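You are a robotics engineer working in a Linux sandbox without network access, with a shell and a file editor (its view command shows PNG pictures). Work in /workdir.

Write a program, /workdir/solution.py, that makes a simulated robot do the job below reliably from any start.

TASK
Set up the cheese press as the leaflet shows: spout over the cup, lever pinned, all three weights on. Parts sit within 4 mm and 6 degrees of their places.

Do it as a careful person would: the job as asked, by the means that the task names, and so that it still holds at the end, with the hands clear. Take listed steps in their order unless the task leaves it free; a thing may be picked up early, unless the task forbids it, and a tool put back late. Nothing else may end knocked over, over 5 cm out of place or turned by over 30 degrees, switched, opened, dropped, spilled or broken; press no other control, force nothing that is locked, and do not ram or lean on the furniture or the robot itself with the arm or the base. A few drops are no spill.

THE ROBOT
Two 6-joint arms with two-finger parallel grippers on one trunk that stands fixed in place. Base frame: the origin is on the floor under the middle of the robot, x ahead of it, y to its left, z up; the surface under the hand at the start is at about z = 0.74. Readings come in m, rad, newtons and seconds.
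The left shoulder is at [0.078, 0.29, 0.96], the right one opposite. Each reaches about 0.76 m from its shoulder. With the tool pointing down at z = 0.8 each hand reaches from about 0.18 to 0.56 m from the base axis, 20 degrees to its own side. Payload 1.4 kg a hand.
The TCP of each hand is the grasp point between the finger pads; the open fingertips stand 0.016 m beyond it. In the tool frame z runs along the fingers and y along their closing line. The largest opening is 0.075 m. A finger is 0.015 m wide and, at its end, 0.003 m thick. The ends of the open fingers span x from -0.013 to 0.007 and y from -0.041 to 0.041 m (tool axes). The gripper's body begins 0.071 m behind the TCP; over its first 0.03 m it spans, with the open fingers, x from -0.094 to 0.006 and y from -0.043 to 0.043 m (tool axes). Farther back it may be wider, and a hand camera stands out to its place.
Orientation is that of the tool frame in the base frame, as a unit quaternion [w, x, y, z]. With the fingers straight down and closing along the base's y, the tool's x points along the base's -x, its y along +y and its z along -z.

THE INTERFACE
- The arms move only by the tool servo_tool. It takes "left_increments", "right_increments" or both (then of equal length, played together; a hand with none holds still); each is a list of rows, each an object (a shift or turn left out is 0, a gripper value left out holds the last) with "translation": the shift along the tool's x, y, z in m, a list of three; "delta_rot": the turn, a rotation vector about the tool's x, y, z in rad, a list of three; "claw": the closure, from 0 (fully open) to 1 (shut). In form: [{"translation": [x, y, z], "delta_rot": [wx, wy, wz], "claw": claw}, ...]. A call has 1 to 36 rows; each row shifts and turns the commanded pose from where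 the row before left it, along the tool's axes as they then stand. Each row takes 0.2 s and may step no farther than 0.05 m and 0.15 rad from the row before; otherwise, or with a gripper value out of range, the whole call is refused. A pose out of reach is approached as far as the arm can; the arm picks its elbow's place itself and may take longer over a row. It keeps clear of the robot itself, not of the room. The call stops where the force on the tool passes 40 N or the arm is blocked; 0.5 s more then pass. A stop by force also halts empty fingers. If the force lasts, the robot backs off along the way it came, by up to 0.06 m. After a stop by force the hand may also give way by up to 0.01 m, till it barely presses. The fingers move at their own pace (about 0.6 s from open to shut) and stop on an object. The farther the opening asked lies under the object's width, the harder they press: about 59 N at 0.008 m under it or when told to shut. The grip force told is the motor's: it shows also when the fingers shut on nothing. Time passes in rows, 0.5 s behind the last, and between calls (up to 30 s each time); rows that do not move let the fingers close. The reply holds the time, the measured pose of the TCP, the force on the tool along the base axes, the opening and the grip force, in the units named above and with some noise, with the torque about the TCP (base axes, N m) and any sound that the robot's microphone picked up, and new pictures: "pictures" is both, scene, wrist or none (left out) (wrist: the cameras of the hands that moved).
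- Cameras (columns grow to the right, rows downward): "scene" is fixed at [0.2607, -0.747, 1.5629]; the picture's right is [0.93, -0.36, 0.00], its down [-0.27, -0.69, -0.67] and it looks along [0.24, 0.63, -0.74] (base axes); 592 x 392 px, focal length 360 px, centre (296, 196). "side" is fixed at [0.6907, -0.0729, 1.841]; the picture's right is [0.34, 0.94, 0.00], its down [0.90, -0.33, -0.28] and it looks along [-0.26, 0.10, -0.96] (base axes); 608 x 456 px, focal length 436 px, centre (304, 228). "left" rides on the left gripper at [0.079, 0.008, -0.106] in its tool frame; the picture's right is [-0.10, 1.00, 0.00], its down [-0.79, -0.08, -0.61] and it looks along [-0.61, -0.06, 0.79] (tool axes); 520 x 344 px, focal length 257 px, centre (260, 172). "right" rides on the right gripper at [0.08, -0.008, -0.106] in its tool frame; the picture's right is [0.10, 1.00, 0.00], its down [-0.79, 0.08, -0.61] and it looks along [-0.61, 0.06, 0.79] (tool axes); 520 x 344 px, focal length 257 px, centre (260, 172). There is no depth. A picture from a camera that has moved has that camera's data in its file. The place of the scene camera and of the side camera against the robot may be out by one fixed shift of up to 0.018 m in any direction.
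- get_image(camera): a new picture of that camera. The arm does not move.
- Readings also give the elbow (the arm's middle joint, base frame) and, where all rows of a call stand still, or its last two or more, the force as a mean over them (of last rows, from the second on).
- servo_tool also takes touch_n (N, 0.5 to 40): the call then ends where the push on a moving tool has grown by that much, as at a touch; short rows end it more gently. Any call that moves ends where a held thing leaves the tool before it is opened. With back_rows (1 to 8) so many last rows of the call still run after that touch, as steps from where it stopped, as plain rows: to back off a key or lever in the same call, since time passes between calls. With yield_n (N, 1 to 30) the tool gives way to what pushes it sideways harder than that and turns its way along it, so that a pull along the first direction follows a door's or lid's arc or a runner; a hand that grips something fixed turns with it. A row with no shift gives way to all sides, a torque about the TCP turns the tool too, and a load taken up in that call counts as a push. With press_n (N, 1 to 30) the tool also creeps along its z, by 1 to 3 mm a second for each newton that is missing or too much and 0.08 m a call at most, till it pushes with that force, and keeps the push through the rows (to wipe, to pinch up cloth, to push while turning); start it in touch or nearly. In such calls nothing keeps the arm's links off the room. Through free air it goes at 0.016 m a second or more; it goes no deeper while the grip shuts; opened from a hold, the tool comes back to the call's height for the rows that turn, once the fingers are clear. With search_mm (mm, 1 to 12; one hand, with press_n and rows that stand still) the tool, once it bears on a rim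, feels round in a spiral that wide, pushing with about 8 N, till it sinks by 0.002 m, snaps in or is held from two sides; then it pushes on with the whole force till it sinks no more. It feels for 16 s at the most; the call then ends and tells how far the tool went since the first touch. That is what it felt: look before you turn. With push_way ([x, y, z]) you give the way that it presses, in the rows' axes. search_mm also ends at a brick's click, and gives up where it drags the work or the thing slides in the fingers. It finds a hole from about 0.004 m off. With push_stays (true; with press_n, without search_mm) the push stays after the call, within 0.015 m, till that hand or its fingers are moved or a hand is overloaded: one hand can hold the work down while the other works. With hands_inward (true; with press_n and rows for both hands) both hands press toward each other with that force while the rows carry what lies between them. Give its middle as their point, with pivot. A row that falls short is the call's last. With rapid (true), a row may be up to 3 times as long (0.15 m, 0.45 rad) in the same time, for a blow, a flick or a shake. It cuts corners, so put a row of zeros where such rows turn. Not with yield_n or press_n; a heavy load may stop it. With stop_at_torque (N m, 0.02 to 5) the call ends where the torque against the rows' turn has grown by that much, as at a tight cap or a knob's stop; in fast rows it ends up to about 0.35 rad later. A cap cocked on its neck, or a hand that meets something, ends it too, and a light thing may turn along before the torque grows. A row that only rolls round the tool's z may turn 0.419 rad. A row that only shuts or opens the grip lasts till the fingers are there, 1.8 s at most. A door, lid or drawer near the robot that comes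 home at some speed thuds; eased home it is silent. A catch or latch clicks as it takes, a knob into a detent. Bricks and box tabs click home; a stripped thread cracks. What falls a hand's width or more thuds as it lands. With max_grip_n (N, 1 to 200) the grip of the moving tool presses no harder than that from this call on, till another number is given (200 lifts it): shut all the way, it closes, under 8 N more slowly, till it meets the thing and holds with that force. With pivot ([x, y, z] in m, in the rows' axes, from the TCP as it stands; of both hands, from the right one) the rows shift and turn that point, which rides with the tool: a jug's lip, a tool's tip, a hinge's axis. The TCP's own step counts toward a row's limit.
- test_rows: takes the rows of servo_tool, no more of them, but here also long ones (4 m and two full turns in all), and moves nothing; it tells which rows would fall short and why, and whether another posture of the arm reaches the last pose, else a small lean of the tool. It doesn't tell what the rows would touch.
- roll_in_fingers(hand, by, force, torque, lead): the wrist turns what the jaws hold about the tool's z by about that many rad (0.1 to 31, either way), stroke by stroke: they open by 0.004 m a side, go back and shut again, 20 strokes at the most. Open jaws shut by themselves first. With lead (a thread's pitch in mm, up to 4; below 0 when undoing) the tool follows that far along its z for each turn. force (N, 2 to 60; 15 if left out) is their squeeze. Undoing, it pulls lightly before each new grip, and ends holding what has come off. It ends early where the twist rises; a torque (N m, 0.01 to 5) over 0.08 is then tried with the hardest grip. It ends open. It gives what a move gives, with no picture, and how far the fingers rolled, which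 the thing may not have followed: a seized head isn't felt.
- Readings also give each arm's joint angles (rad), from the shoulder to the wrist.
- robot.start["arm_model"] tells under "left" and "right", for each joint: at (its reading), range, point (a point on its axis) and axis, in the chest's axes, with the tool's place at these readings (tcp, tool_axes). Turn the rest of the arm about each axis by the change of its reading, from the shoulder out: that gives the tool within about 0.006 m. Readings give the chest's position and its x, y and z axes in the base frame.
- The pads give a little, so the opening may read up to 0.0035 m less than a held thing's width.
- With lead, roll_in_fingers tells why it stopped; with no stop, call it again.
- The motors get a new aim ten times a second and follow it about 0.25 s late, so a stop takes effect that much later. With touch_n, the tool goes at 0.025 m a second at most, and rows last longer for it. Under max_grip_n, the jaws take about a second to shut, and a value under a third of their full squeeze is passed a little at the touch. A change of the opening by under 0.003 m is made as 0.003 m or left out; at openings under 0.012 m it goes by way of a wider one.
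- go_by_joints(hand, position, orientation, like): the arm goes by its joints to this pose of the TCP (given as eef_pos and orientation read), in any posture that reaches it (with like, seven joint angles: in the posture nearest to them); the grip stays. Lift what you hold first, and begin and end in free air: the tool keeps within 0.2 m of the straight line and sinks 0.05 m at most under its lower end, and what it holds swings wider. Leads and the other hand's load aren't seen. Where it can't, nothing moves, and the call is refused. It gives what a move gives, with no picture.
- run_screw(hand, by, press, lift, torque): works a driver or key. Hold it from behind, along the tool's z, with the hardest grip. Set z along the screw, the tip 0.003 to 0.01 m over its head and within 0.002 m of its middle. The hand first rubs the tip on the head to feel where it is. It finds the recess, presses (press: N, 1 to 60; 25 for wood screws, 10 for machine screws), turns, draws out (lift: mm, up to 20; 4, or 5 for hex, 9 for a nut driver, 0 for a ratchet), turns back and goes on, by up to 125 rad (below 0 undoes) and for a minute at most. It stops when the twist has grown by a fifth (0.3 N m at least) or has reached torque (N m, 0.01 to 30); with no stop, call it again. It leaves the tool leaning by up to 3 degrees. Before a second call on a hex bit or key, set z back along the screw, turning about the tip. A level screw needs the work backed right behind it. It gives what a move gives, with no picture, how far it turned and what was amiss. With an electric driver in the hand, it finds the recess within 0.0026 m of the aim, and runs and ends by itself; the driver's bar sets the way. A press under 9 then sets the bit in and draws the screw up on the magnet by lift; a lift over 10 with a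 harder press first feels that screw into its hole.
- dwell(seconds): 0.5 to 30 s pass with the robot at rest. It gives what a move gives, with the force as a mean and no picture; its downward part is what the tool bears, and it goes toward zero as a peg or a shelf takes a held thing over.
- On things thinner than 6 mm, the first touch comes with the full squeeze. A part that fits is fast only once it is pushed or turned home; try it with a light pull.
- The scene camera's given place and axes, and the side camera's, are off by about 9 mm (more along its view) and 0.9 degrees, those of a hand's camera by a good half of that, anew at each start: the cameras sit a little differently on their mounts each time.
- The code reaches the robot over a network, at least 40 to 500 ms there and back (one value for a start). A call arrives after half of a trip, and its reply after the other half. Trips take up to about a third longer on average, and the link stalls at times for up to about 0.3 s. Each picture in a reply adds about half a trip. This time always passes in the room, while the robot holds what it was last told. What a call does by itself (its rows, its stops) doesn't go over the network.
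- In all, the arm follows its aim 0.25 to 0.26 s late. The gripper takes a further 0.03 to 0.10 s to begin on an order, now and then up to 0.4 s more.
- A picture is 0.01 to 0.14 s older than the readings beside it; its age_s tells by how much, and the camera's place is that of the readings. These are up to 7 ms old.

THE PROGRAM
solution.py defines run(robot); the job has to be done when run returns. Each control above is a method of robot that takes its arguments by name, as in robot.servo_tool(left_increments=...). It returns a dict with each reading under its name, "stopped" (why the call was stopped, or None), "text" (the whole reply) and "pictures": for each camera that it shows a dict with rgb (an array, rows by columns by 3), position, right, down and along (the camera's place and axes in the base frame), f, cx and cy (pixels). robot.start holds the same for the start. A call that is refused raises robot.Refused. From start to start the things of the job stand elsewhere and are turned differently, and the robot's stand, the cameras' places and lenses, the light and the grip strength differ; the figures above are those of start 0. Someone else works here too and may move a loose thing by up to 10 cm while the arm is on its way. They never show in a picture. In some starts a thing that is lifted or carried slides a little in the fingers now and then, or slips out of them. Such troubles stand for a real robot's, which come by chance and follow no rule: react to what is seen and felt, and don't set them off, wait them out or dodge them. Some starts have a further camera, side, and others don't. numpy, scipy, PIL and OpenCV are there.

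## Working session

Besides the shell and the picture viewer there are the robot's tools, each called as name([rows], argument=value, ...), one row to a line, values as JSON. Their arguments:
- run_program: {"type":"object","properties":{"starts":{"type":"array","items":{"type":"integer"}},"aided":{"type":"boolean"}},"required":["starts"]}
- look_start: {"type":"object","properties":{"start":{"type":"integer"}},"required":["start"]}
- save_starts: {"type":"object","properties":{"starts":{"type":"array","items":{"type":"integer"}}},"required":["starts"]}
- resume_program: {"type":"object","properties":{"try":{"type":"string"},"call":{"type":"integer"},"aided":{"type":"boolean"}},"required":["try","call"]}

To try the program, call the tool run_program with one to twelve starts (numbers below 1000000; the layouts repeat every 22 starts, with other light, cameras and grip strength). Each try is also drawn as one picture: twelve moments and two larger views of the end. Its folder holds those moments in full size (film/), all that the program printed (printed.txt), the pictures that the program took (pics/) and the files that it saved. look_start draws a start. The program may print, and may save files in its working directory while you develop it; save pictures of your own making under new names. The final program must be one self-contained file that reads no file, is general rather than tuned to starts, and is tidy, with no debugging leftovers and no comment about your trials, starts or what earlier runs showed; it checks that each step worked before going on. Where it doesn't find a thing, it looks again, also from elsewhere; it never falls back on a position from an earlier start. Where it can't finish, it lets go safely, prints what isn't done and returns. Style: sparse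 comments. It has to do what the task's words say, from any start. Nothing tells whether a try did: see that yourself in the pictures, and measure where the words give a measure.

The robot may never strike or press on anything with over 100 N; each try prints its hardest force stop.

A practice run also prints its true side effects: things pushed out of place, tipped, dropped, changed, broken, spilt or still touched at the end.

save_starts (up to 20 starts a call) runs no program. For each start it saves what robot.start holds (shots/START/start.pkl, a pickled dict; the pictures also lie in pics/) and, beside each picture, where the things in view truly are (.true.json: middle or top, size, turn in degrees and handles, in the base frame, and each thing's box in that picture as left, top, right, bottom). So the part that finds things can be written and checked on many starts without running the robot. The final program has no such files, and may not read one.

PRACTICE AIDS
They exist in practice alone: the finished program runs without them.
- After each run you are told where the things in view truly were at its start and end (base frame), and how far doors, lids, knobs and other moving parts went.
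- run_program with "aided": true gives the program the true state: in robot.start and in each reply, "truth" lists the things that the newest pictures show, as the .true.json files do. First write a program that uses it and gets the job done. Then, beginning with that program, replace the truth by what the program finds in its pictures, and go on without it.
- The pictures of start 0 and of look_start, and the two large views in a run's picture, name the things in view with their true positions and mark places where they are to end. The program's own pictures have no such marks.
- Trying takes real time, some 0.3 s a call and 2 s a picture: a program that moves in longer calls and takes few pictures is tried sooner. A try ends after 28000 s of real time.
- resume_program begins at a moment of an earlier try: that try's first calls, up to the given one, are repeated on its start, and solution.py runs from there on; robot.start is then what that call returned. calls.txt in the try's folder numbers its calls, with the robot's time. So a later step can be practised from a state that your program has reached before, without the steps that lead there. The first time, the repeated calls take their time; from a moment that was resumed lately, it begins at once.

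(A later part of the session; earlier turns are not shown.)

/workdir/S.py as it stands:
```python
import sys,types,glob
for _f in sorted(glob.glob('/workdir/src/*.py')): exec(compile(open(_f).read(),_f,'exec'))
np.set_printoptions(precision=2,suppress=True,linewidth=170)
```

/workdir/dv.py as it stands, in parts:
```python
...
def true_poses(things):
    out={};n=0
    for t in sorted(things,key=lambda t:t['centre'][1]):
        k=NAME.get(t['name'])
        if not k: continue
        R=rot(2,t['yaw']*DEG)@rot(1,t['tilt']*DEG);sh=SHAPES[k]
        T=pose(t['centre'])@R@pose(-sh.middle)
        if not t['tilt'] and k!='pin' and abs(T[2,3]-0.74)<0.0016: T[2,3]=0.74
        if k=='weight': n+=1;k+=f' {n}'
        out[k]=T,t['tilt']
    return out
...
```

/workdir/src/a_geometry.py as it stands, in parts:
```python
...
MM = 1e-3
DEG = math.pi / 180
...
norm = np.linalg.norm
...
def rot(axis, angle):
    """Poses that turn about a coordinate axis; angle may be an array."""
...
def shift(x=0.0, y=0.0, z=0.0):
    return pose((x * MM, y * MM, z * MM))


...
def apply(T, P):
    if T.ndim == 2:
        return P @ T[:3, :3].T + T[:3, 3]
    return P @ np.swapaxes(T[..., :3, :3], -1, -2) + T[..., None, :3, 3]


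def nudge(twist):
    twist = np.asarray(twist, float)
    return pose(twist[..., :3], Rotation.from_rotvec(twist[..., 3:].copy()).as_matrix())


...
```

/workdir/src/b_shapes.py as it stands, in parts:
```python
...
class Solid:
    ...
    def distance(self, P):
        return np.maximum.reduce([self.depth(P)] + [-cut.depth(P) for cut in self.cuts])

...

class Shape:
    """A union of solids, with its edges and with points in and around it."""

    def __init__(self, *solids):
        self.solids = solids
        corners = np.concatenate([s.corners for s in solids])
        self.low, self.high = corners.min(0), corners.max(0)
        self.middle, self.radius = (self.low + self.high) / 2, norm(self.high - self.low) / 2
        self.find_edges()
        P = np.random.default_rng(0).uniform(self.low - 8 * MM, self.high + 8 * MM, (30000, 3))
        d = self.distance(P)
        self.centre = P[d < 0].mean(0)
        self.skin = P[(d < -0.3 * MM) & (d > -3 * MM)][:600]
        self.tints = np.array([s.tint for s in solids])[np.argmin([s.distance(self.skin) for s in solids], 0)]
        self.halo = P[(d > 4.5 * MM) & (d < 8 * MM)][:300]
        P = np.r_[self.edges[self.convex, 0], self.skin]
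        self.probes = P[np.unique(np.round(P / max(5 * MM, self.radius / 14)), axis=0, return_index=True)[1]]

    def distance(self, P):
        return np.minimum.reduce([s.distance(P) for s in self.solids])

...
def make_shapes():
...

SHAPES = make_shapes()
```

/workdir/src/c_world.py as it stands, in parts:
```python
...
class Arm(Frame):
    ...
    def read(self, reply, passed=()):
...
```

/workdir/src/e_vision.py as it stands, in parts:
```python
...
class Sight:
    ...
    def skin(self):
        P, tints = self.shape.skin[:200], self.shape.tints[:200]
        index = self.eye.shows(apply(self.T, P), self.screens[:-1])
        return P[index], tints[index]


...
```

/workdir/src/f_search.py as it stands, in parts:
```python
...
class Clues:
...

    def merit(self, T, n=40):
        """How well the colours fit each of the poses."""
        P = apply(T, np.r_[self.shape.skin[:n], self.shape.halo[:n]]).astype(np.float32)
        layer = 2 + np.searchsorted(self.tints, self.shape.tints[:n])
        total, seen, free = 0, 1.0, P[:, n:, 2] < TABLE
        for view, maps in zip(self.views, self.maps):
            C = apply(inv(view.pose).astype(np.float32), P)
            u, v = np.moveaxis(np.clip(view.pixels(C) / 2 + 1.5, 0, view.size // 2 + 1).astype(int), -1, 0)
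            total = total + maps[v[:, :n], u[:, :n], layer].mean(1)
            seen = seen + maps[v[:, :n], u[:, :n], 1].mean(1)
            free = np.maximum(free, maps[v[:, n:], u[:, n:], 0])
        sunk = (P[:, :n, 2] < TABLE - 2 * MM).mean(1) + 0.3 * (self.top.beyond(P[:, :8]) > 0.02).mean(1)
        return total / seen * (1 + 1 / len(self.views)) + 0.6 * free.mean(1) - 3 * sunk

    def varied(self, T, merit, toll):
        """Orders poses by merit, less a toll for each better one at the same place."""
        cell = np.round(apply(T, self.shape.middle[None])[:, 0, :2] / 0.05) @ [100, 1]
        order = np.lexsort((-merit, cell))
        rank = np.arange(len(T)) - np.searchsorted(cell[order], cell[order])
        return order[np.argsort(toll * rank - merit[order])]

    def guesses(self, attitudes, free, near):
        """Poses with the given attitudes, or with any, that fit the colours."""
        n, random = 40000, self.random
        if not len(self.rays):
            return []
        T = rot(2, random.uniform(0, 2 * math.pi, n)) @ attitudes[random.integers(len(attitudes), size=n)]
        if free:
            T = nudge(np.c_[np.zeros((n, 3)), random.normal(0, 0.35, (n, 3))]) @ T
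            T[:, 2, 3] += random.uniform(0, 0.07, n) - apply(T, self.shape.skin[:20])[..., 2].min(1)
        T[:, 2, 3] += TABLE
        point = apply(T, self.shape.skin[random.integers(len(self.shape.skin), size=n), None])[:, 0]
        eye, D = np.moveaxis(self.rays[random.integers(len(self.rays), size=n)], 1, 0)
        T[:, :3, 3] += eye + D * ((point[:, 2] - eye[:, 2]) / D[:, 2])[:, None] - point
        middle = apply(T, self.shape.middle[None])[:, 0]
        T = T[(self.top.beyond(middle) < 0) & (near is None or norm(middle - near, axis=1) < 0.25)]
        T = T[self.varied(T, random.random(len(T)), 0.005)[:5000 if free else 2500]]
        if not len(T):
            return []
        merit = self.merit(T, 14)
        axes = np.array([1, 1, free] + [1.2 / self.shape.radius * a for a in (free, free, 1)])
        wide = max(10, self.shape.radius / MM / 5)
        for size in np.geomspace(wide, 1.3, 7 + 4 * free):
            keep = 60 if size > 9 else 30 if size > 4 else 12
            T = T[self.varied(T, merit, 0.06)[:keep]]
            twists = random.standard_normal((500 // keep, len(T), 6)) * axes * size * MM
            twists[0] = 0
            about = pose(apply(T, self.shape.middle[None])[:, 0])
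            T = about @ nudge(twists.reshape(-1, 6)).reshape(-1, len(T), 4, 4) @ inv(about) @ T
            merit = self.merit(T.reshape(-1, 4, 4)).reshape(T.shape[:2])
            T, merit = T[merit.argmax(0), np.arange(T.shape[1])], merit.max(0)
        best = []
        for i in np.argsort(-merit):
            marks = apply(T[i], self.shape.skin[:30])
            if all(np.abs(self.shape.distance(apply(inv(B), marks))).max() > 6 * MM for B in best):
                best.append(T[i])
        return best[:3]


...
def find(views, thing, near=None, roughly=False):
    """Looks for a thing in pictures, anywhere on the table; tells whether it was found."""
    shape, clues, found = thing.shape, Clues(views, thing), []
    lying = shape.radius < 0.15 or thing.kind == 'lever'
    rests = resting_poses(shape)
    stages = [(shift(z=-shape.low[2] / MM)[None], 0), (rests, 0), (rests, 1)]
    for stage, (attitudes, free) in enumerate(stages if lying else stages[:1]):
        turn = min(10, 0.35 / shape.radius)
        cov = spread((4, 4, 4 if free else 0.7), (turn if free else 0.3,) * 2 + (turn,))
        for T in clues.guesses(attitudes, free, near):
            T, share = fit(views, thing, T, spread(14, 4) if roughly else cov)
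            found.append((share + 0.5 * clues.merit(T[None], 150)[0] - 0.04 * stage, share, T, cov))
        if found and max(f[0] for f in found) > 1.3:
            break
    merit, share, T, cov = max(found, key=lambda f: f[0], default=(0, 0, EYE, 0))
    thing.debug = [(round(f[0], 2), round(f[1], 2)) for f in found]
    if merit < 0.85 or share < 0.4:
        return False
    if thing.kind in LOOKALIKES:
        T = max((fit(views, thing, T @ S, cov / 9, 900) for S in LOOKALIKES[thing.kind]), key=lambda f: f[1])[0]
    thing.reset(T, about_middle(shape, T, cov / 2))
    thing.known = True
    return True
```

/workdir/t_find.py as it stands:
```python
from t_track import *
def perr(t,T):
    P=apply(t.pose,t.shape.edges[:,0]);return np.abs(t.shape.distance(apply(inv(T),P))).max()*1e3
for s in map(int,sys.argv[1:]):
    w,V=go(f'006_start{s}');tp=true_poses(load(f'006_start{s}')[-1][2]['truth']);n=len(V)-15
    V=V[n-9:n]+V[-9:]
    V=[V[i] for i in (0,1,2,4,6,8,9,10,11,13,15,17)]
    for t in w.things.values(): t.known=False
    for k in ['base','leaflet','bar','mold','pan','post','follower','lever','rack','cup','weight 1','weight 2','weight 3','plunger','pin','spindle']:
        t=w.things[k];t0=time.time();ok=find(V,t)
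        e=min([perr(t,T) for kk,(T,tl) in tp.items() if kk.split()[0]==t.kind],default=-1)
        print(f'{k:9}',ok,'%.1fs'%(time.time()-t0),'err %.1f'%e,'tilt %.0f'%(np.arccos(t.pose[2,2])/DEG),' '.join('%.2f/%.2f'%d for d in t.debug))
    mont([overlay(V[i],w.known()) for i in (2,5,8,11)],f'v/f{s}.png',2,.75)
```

View /workdir/v/a.png

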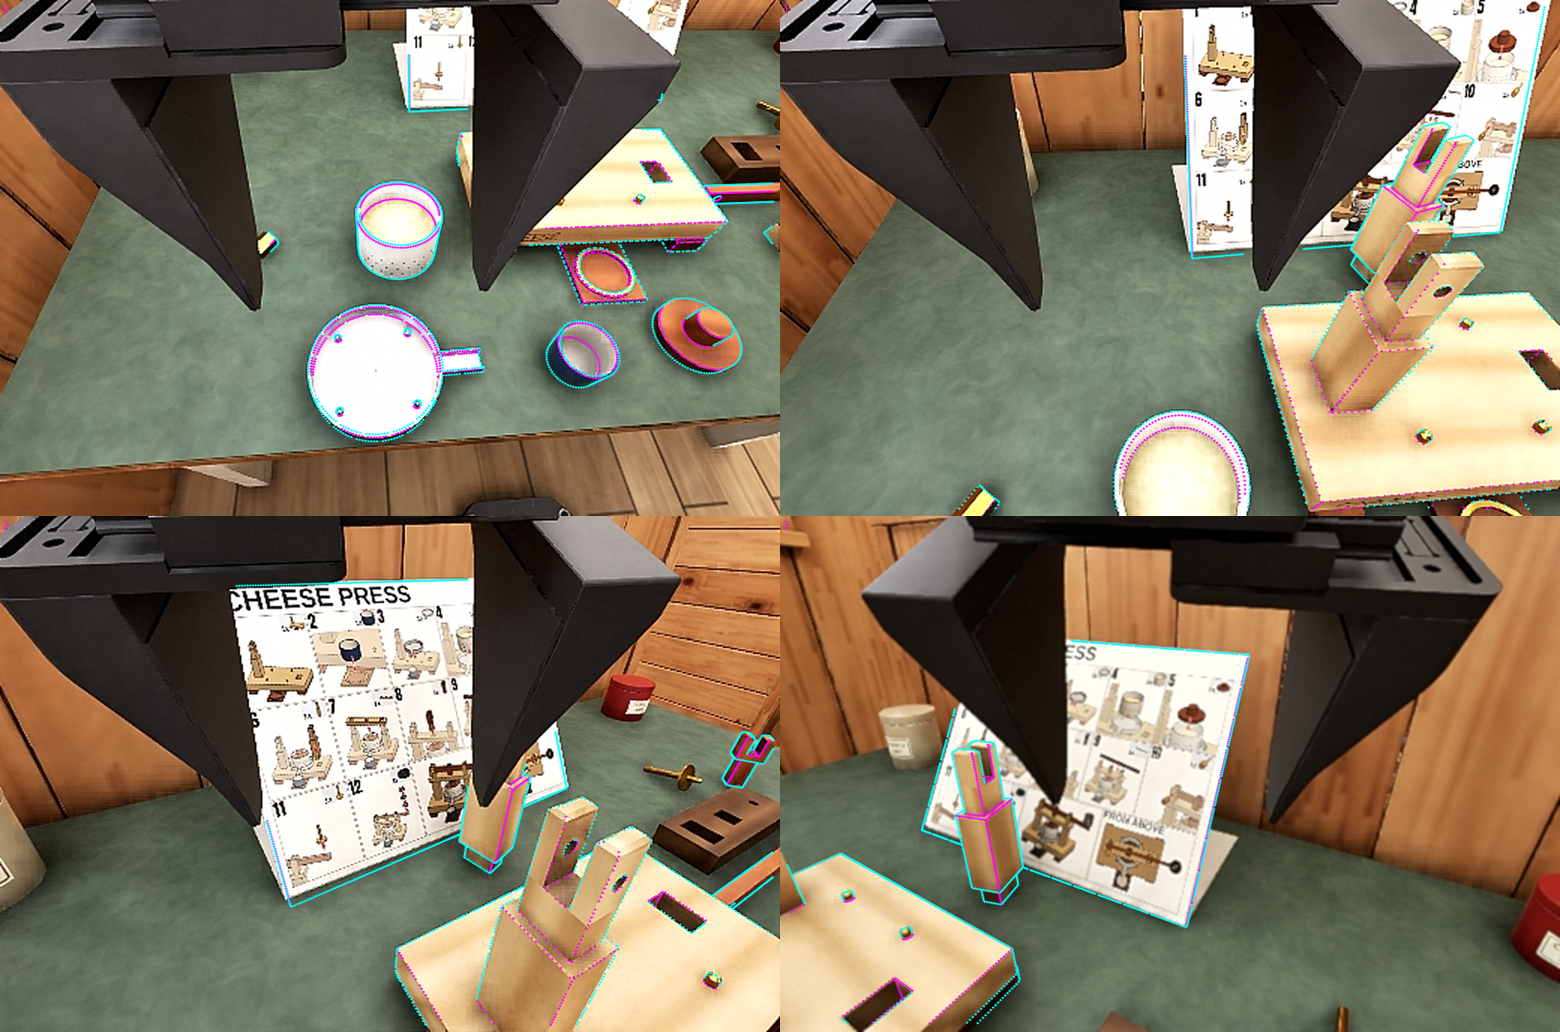

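```bash
cd /workdir && python - <<'EOF'
p='/workdir/src/b_shapes.py';s=open(p).read()
s=s.replace('''SHAPES = make_shapes()
''','''SHAPES = make_shapes()
SHAPES['leaflet'].halo = np.random.default_rng(0).uniform((-0.22, -0.03, 0.001), (0.22, -0.004, 0.002), (300, 3))
''')
open(p,'w').write(s)
p='/workdir/src/f_search.py';s=open(p).read()
s=s.replace("T = nudge(np.c_[np.zeros((n, 3)), random.normal(0, 0.35, (n, 3))]) @ T","T = nudge(np.c_[np.zeros((n, 3)), random.normal(0, 1, (n, 3)) * random.uniform(0, 0.6, (n, 1))]) @ T")
s=s.replace("random.uniform(0, 0.07, n)","0.06 * random.random(n) ** 1.5")
s=s.replace("stages = [(shift(z=-shape.low[2] / MM)[None], 0), (rests, 0), (rests, 1)]","stages = [(shift(z=-shape.low[2] / MM)[None], 0), (rests, 0), (rests, 1), (rests, 1)]")
s=s.replace("- 0.04 * stage","- 0.04 * min(stage, 2)").replace("max(f[0] for f in found) > 1.3","max(f[0] for f in found) > 1.05")
s=s.replace("if merit < 0.85 or share < 0.4","if merit < 0.95 or share < 0.45")
open(p,'w').write(s)
p='/workdir/dv.py';s=open(p).read()
s=s.replace("R=rot(2,t['yaw']*DEG)@rot(1,t['tilt']*DEG)","R=rot(2,t['yaw']*DEG)@rot(1,t['tilt']*DEG)")
open(p,'w').write(s)
EOF
python t_find.py 16 18 2>&1 | grep -v mount & python t_find.py 2 9 > /tmp/o2 2>&1; wait; grep -v mount /tmp/o2
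```

```text
time 3.7556583881378174
base      True 1.1s err 1.1 tilt 0 1.25/0.80 1.24/0.80 0.51/0.22
leaflet   True 0.7s err -1.0 tilt 1 1.58/0.91 1.56/0.89 1.58/0.91
bar       True 0.8s err 0.5 tilt 0 1.27/0.71 1.27/0.71 0.71/0.24
mold      True 0.8s err 0.8 tilt 0 1.36/0.76 0.62/0.18 0.61/0.17
pan       True 0.7s err 1.4 tilt 0 0.98/0.52 1.07/0.59 0.90/0.44
post      False 2.6s err 740.0 tilt 0 0.64/0.25 0.53/0.14 0.52/0.13 0.63/0.21 0.56/0.18 0.67/0.27 0.58/0.24 0.41/0.21 0.63/0.26 0.52/0.23 0.65/0.29 0.69/0.31
follower  True 0.6s err 0.3 tilt 0 1.42/0.80 1.42/0.80 0.74/0.23
lever     True 1.0s err 0.8 tilt 0 1.20/0.71 1.20/0.74 0.79/0.41
rack      True 0.8s err -1.0 tilt 1 1.32/0.81 1.30/0.79 1.19/0.70
cup       True 0.4s err 1.2 tilt 0 1.14/0.57
weight 1  True 0.5s err 0.5 tilt 0 1.29/0.86 1.31/0.90 0.40/0.00
weight 2  True 0.6s err 0.9 tilt 0 1.27/0.86 1.25/0.85 0.38/0.00
weight 3  True 0.6s err 0.2 tilt 0 1.24/0.90 0.40/0.00 0.53/0.15
plunger   True 0.9s err 0.4 tilt 0 1.38/0.81 1.39/0.81 0.84/0.36
pin       True 0.7s err 1.0 tilt 0 1.54/0.76 1.09/0.52 0.99/0.40
spindle   True 1.1s err 27.5 tilt 49 0.79/0.39 0.81/0.38 0.52/0.26 0.65/0.12 1.19/0.60 0.79/0.35
time 3.6321887969970703
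base      True 1.0s err 0.7 tilt 0 1.27/0.82 1.27/0.82 1.28/0.83
leaflet   True 0.8s err -1.0 tilt 0 1.48/0.88 1.46/0.85 0.80/0.28
bar       True 0.9s err 0.6 tilt 0 1.20/0.64 1.18/0.64 0.65/0.26
mold      True 0.8s err 1.0 tilt 0 1.41/0.89 0.68/0.29 0.63/0.28
pan       True 1.7s err 39.9 tilt 180 0.97/0.66 0.83/0.59 0.99/0.64 0.95/0.65 1.07/0.73 0.96/0.65
post      False 3.0s err 774.4 tilt 0 0.61/0.27 0.59/0.27 0.65/0.32 0.64/0.26 0.57/0.22 0.53/0.20 0.65/0.34 0.61/0.25 0.66/0.31 0.59/0.23 0.66/0.28 0.70/0.40
follower  True 0.8s err 0.5 tilt 0 1.42/0.82 0.66/0.17 0.71/0.19
lever     True 1.8s err 0.7 tilt 0 0.41/0.19 0.59/0.40 0.38/0.18 1.26/0.75 0.39/0.17 0.32/0.23
rack      True 0.8s err -1.0 tilt 1 1.15/0.61 0.59/0.20 0.40/0.00
cup       True 0.4s err 0.8 tilt 0 1.15/0.61
weight 1  True 0.5s err 0.6 tilt 0 1.44/0.93 1.43/0.92 1.37/0.89
weight 2  True 0.5s err 0.4 tilt 0 1.43/0.92 1.42/0.92 1.36/0.88
weight 3  True 0.5s err 0.4 tilt 0 1.36/0.89 1.37/0.89 0.29/0.00
plunger   True 0.8s err 0.6 tilt 0 1.35/0.76 1.02/0.45 0.61/0.18
pin       True 0.7s err 1.5 tilt 0 1.57/0.81 0.83/0.26 1.11/0.55
spindle   True 0.6s err 0.6 tilt 0 1.54/0.81 0.56/0.21
time 3.8931403160095215
base      True 1.3s err 1.1 tilt 0 0.63/0.26 1.19/0.74 0.53/0.21
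leaflet   True 0.7s err -1.0 tilt 0 1.46/0.85 1.48/0.87 1.48/0.87
bar       True 0.7s err 1.0 tilt 0 1.41/0.80 1.41/0.80 1.12/0.61
mold      True 0.7s err 0.7 tilt 0 1.35/0.81 0.64/0.19 0.62/0.20
pan       True 2.7s err 15.6 tilt 179 0.51/0.14 0.90/0.50 0.89/0.48 0.43/0.13 0.47/0.15 0.86/0.48 1.01/0.60 0.81/0.37 0.53/0.22 0.65/0.27 0.82/0.38 0.74/0.34
post      True 1.0s err 0.8 tilt 0 1.35/0.76 1.38/0.79 0.84/0.33
follower  True 0.6s err 0.6 tilt 0 0.68/0.17 1.36/0.77 0.70/0.17
lever     True 1.0s err 1.5 tilt 1 1.46/0.90 1.27/0.84 1.30/0.82
rack      True 0.9s err -1.0 tilt 1 1.22/0.73 1.16/0.68 1.22/0.73
cup       True 0.5s err 1.7 tilt 0 1.29/0.64
weight 1  True 0.6s err 0.5 tilt 0 1.38/0.93 1.26/0.89 1.31/0.93
weight 2  True 0.7s err 0.9 tilt 0 1.27/0.91 1.29/0.93 1.26/0.92
weight 3  True 0.5s err 0.5 tilt 0 1.26/0.89 0.36/0.00 0.36/0.00
plunger   True 0.7s err 0.8 tilt 0 1.34/0.76 0.61/0.23 0.60/0.20
pin       True 0.7s err 1.6 tilt 0 1.40/0.64 1.02/0.43 0.48/0.18
spindle   True 0.7s err 9.7 tilt 0 1.17/0.57 0.55/0.26 0.55/0.23
time 3.503732681274414
base      True 0.9s err 0.3 tilt 0 1.27/0.87 1.27/0.86 1.27/0.87
leaflet   True 0.9s err -1.0 tilt 0 1.54/0.85 1.54/0.85 1.18/0.51
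bar       True 0.7s err 0.6 tilt 0 1.35/0.75 0.86/0.42 0.96/0.46
mold      True 0.8s err 1.0 tilt 0 1.38/0.81 0.66/0.28 0.65/0.26
pan       False 3.6s err 0.6 tilt 0 0.48/0.14 0.45/0.13 0.57/0.16 0.44/0.17 0.45/0.15 0.53/0.15 -0.84/0.22 0.53/0.19 0.84/0.46 0.83/0.60 0.63/0.30 0.85/0.46
post      True 1.1s err 0.3 tilt 0 1.34/0.79 1.34/0.78 0.50/0.16
follower  True 0.5s err 0.3 tilt 0 1.30/0.77 0.58/0.17 0.60/0.19
lever     False 2.5s err 1.1 tilt 0 0.65/0.38 0.52/0.40 0.64/0.46 0.93/0.57 0.76/0.50 0.61/0.34 0.90/0.58 0.54/0.26 0.60/0.34 0.58/0.28 0.61/0.31 0.43/0.35
rack      True 0.8s err -1.0 tilt 1 1.30/0.87 1.16/0.75 0.27/0.19
cup       True 0.5s err 0.4 tilt 0 1.06/0.57
weight 1  True 0.5s err 0.7 tilt 0 1.38/0.94 1.34/0.90 1.30/0.87
weight 2  True 0.5s err 0.4 tilt 0 1.33/0.90 1.30/0.87 1.30/0.90
weight 3  True 0.6s err 0.4 tilt 0 1.30/0.87 1.32/0.87 0.34/0.00
plunger   True 0.8s err 0.4 tilt 0 1.32/0.80 0.63/0.27 0.49/0.10
pin       True 0.5s err 2.0 tilt 0 1.18/0.41 1.51/0.78 0.88/0.31
spindle   True 1.1s err 24.0 tilt 105 0.88/0.32 0.95/0.35 0.59/0.29 1.48/0.71 0.99/0.37 0.80/0.30
```

```bash
cd /workdir && python - <<'EOF'
p='/workdir/src/f_search.py';s=open(p).read()
s=s.replace('''    def merit(self, T, n=40):
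        """How well the colours fit each of the poses."""
        P = apply(T, np.r_[self.shape.skin[:n], self.shape.halo[:n]]).astype(np.float32)
''','''    def merit(self, T, n=40, m=40):
        """How well the colours fit each of the poses, at n points inside and m around."""
        P = apply(T, np.r_[self.shape.skin[:n], self.shape.halo[:m]]).astype(np.float32)
''')
s=s.replace('''[:5000 if free else 2500]]
        if not len(T):
            return []
        merit = self.merit(T, 14)
''','''[:(4000, 16000)[self.shape.radius > 0.06 or free]]]
        if not len(T):
            return []
        T = T[self.varied(T, self.merit(T, 7, 1), 0.01)[:1500]]
        merit = self.merit(T, 25, 15)
''')
s=s.replace("n, random = 40000, self.random","n, random = 50000, self.random").replace("random.uniform(0, 0.6, (n, 1))","0.7 * random.random((n, 1)) ** 2")
s=s.replace('''        best = []
        for i in np.argsort(-merit):
''','''        if self.shape is SHAPES['pan']:
            turned = T[:, None] @ rot(2, np.arange(0, 360, 6) * DEG)
            merits = self.merit(turned.reshape(-1, 4, 4), 40, 10).reshape(len(T), -1)
            T, merit = turned[np.arange(len(T)), merits.argmax(1)], merits.max(1)
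        best = []
        for i in np.argsort(-merit):
''')
s=s.replace("clues.merit(T[None], 150)","clues.merit(T[None], 150, 150)")
open(p,'w').write(s)
p='/workdir/src/b_shapes.py';s=open(p).read()
s=s.replace('''        self.skin = P[(d < -0.3 * MM) & (d > -3 * MM)][:600]
        self.tints = np.array([s.tint for s in solids])[np.argmin([s.distance(self.skin) for s in solids], 0)]
        self.halo = P[(d > 4.5 * MM) & (d < 8 * MM)][:300]
''','''        self.skin = scatter(P[(d < -0.3 * MM) & (d > -3 * MM)][:1500], 300)
        self.tints = np.array([s.tint for s in solids])[np.argmin([s.distance(self.skin) for s in solids], 0)]
        self.halo = scatter(P[(d > 4.5 * MM) & (d < 8 * MM)][:1500], 150)
''')
s=s.replace('''class Shape:''','''def scatter(P, n):
    """Picks points so that each is as far as can be from those before it."""
    order, gaps = [0], norm(P - P[0], axis=1)
    for _ in range(n - 1):
        order.append(gaps.argmax())
        gaps = np.minimum(gaps, norm(P - P[order[-1]], axis=1))
    return P[order]


class Shape:''')
open(p,'w').write(s)
EOF
python t_find.py 16 18 2>&1 | grep -v mount | grep -v weight & python t_find.py 2 9 > /tmp/o2 2>&1; wait; grep -v mount /tmp/o2 | grep -v weight
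```

```text
time 3.7003118991851807
Traceback (most recent call last):
  File "/workdir/t_find.py", line 10, in <module>
    t=w.things[k];t0=time.time();ok=find(V,t)
                                    ~~~~^^^^^
  File "/workdir/src/f_search.py", line 172, in find
    for T in clues.guesses(attitudes, free, near):
             ~~~~~~~~~~~~~^^^^^^^^^^^^^^^^^^^^^^^
  File "/workdir/src/f_search.py", line 114, in guesses
    T = T[self.varied(T, random.random(len(T)), 0.005)[:(4000, 16000)[self.shape.radius > 0.06 or free]]]
                                                        ~~~~~~~~~~~~~^^^^^^^^^^^^^^^^^^^^^^^^^^^^^^^^^^
TypeError: tuple indices must be integers or slices, not numpy.bool
time 3.93967866897583
Traceback (most recent call last):
  File "/workdir/t_find.py", line 10, in <module>
    t=w.things[k];t0=time.time();ok=find(V,t)
                                    ~~~~^^^^^
  File "/workdir/src/f_search.py", line 172, in find
    for T in clues.guesses(attitudes, free, near):
             ~~~~~~~~~~~~~^^^^^^^^^^^^^^^^^^^^^^^
  File "/workdir/src/f_search.py", line 114, in guesses
    T = T[self.varied(T, random.random(len(T)), 0.005)[:(4000, 16000)[self.shape.radius > 0.06 or free]]]
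                                                        ~~~~~~~~~~~~~^^^^^^^^^^^^^^^^^^^^^^^^^^^^^^^^^^
TypeError: tuple indices must be integers or slices, not numpy.bool
```

```bash
cd /workdir && ls && wc -l src/*.py dev/*.py
```

```text
S.py
build.py
dev
dv.py
ex
mont.py
pics
rl.py
runs
shots
solution.py
src
start0
t_all.py
t_cam.py
t_err.py
t_err2.py
t_find.py
t_fing.py
t_track.py
tl.py
v
  160 src/a_geometry.py
  247 src/b_shapes.py
  215 src/c_world.py
   38 src/d_body.py
  257 src/e_vision.py
  185 src/f_search.py
   34 dev/fric.py
   16 dev/hooks.py
   22 dev/survey0.py
 1174 total
```

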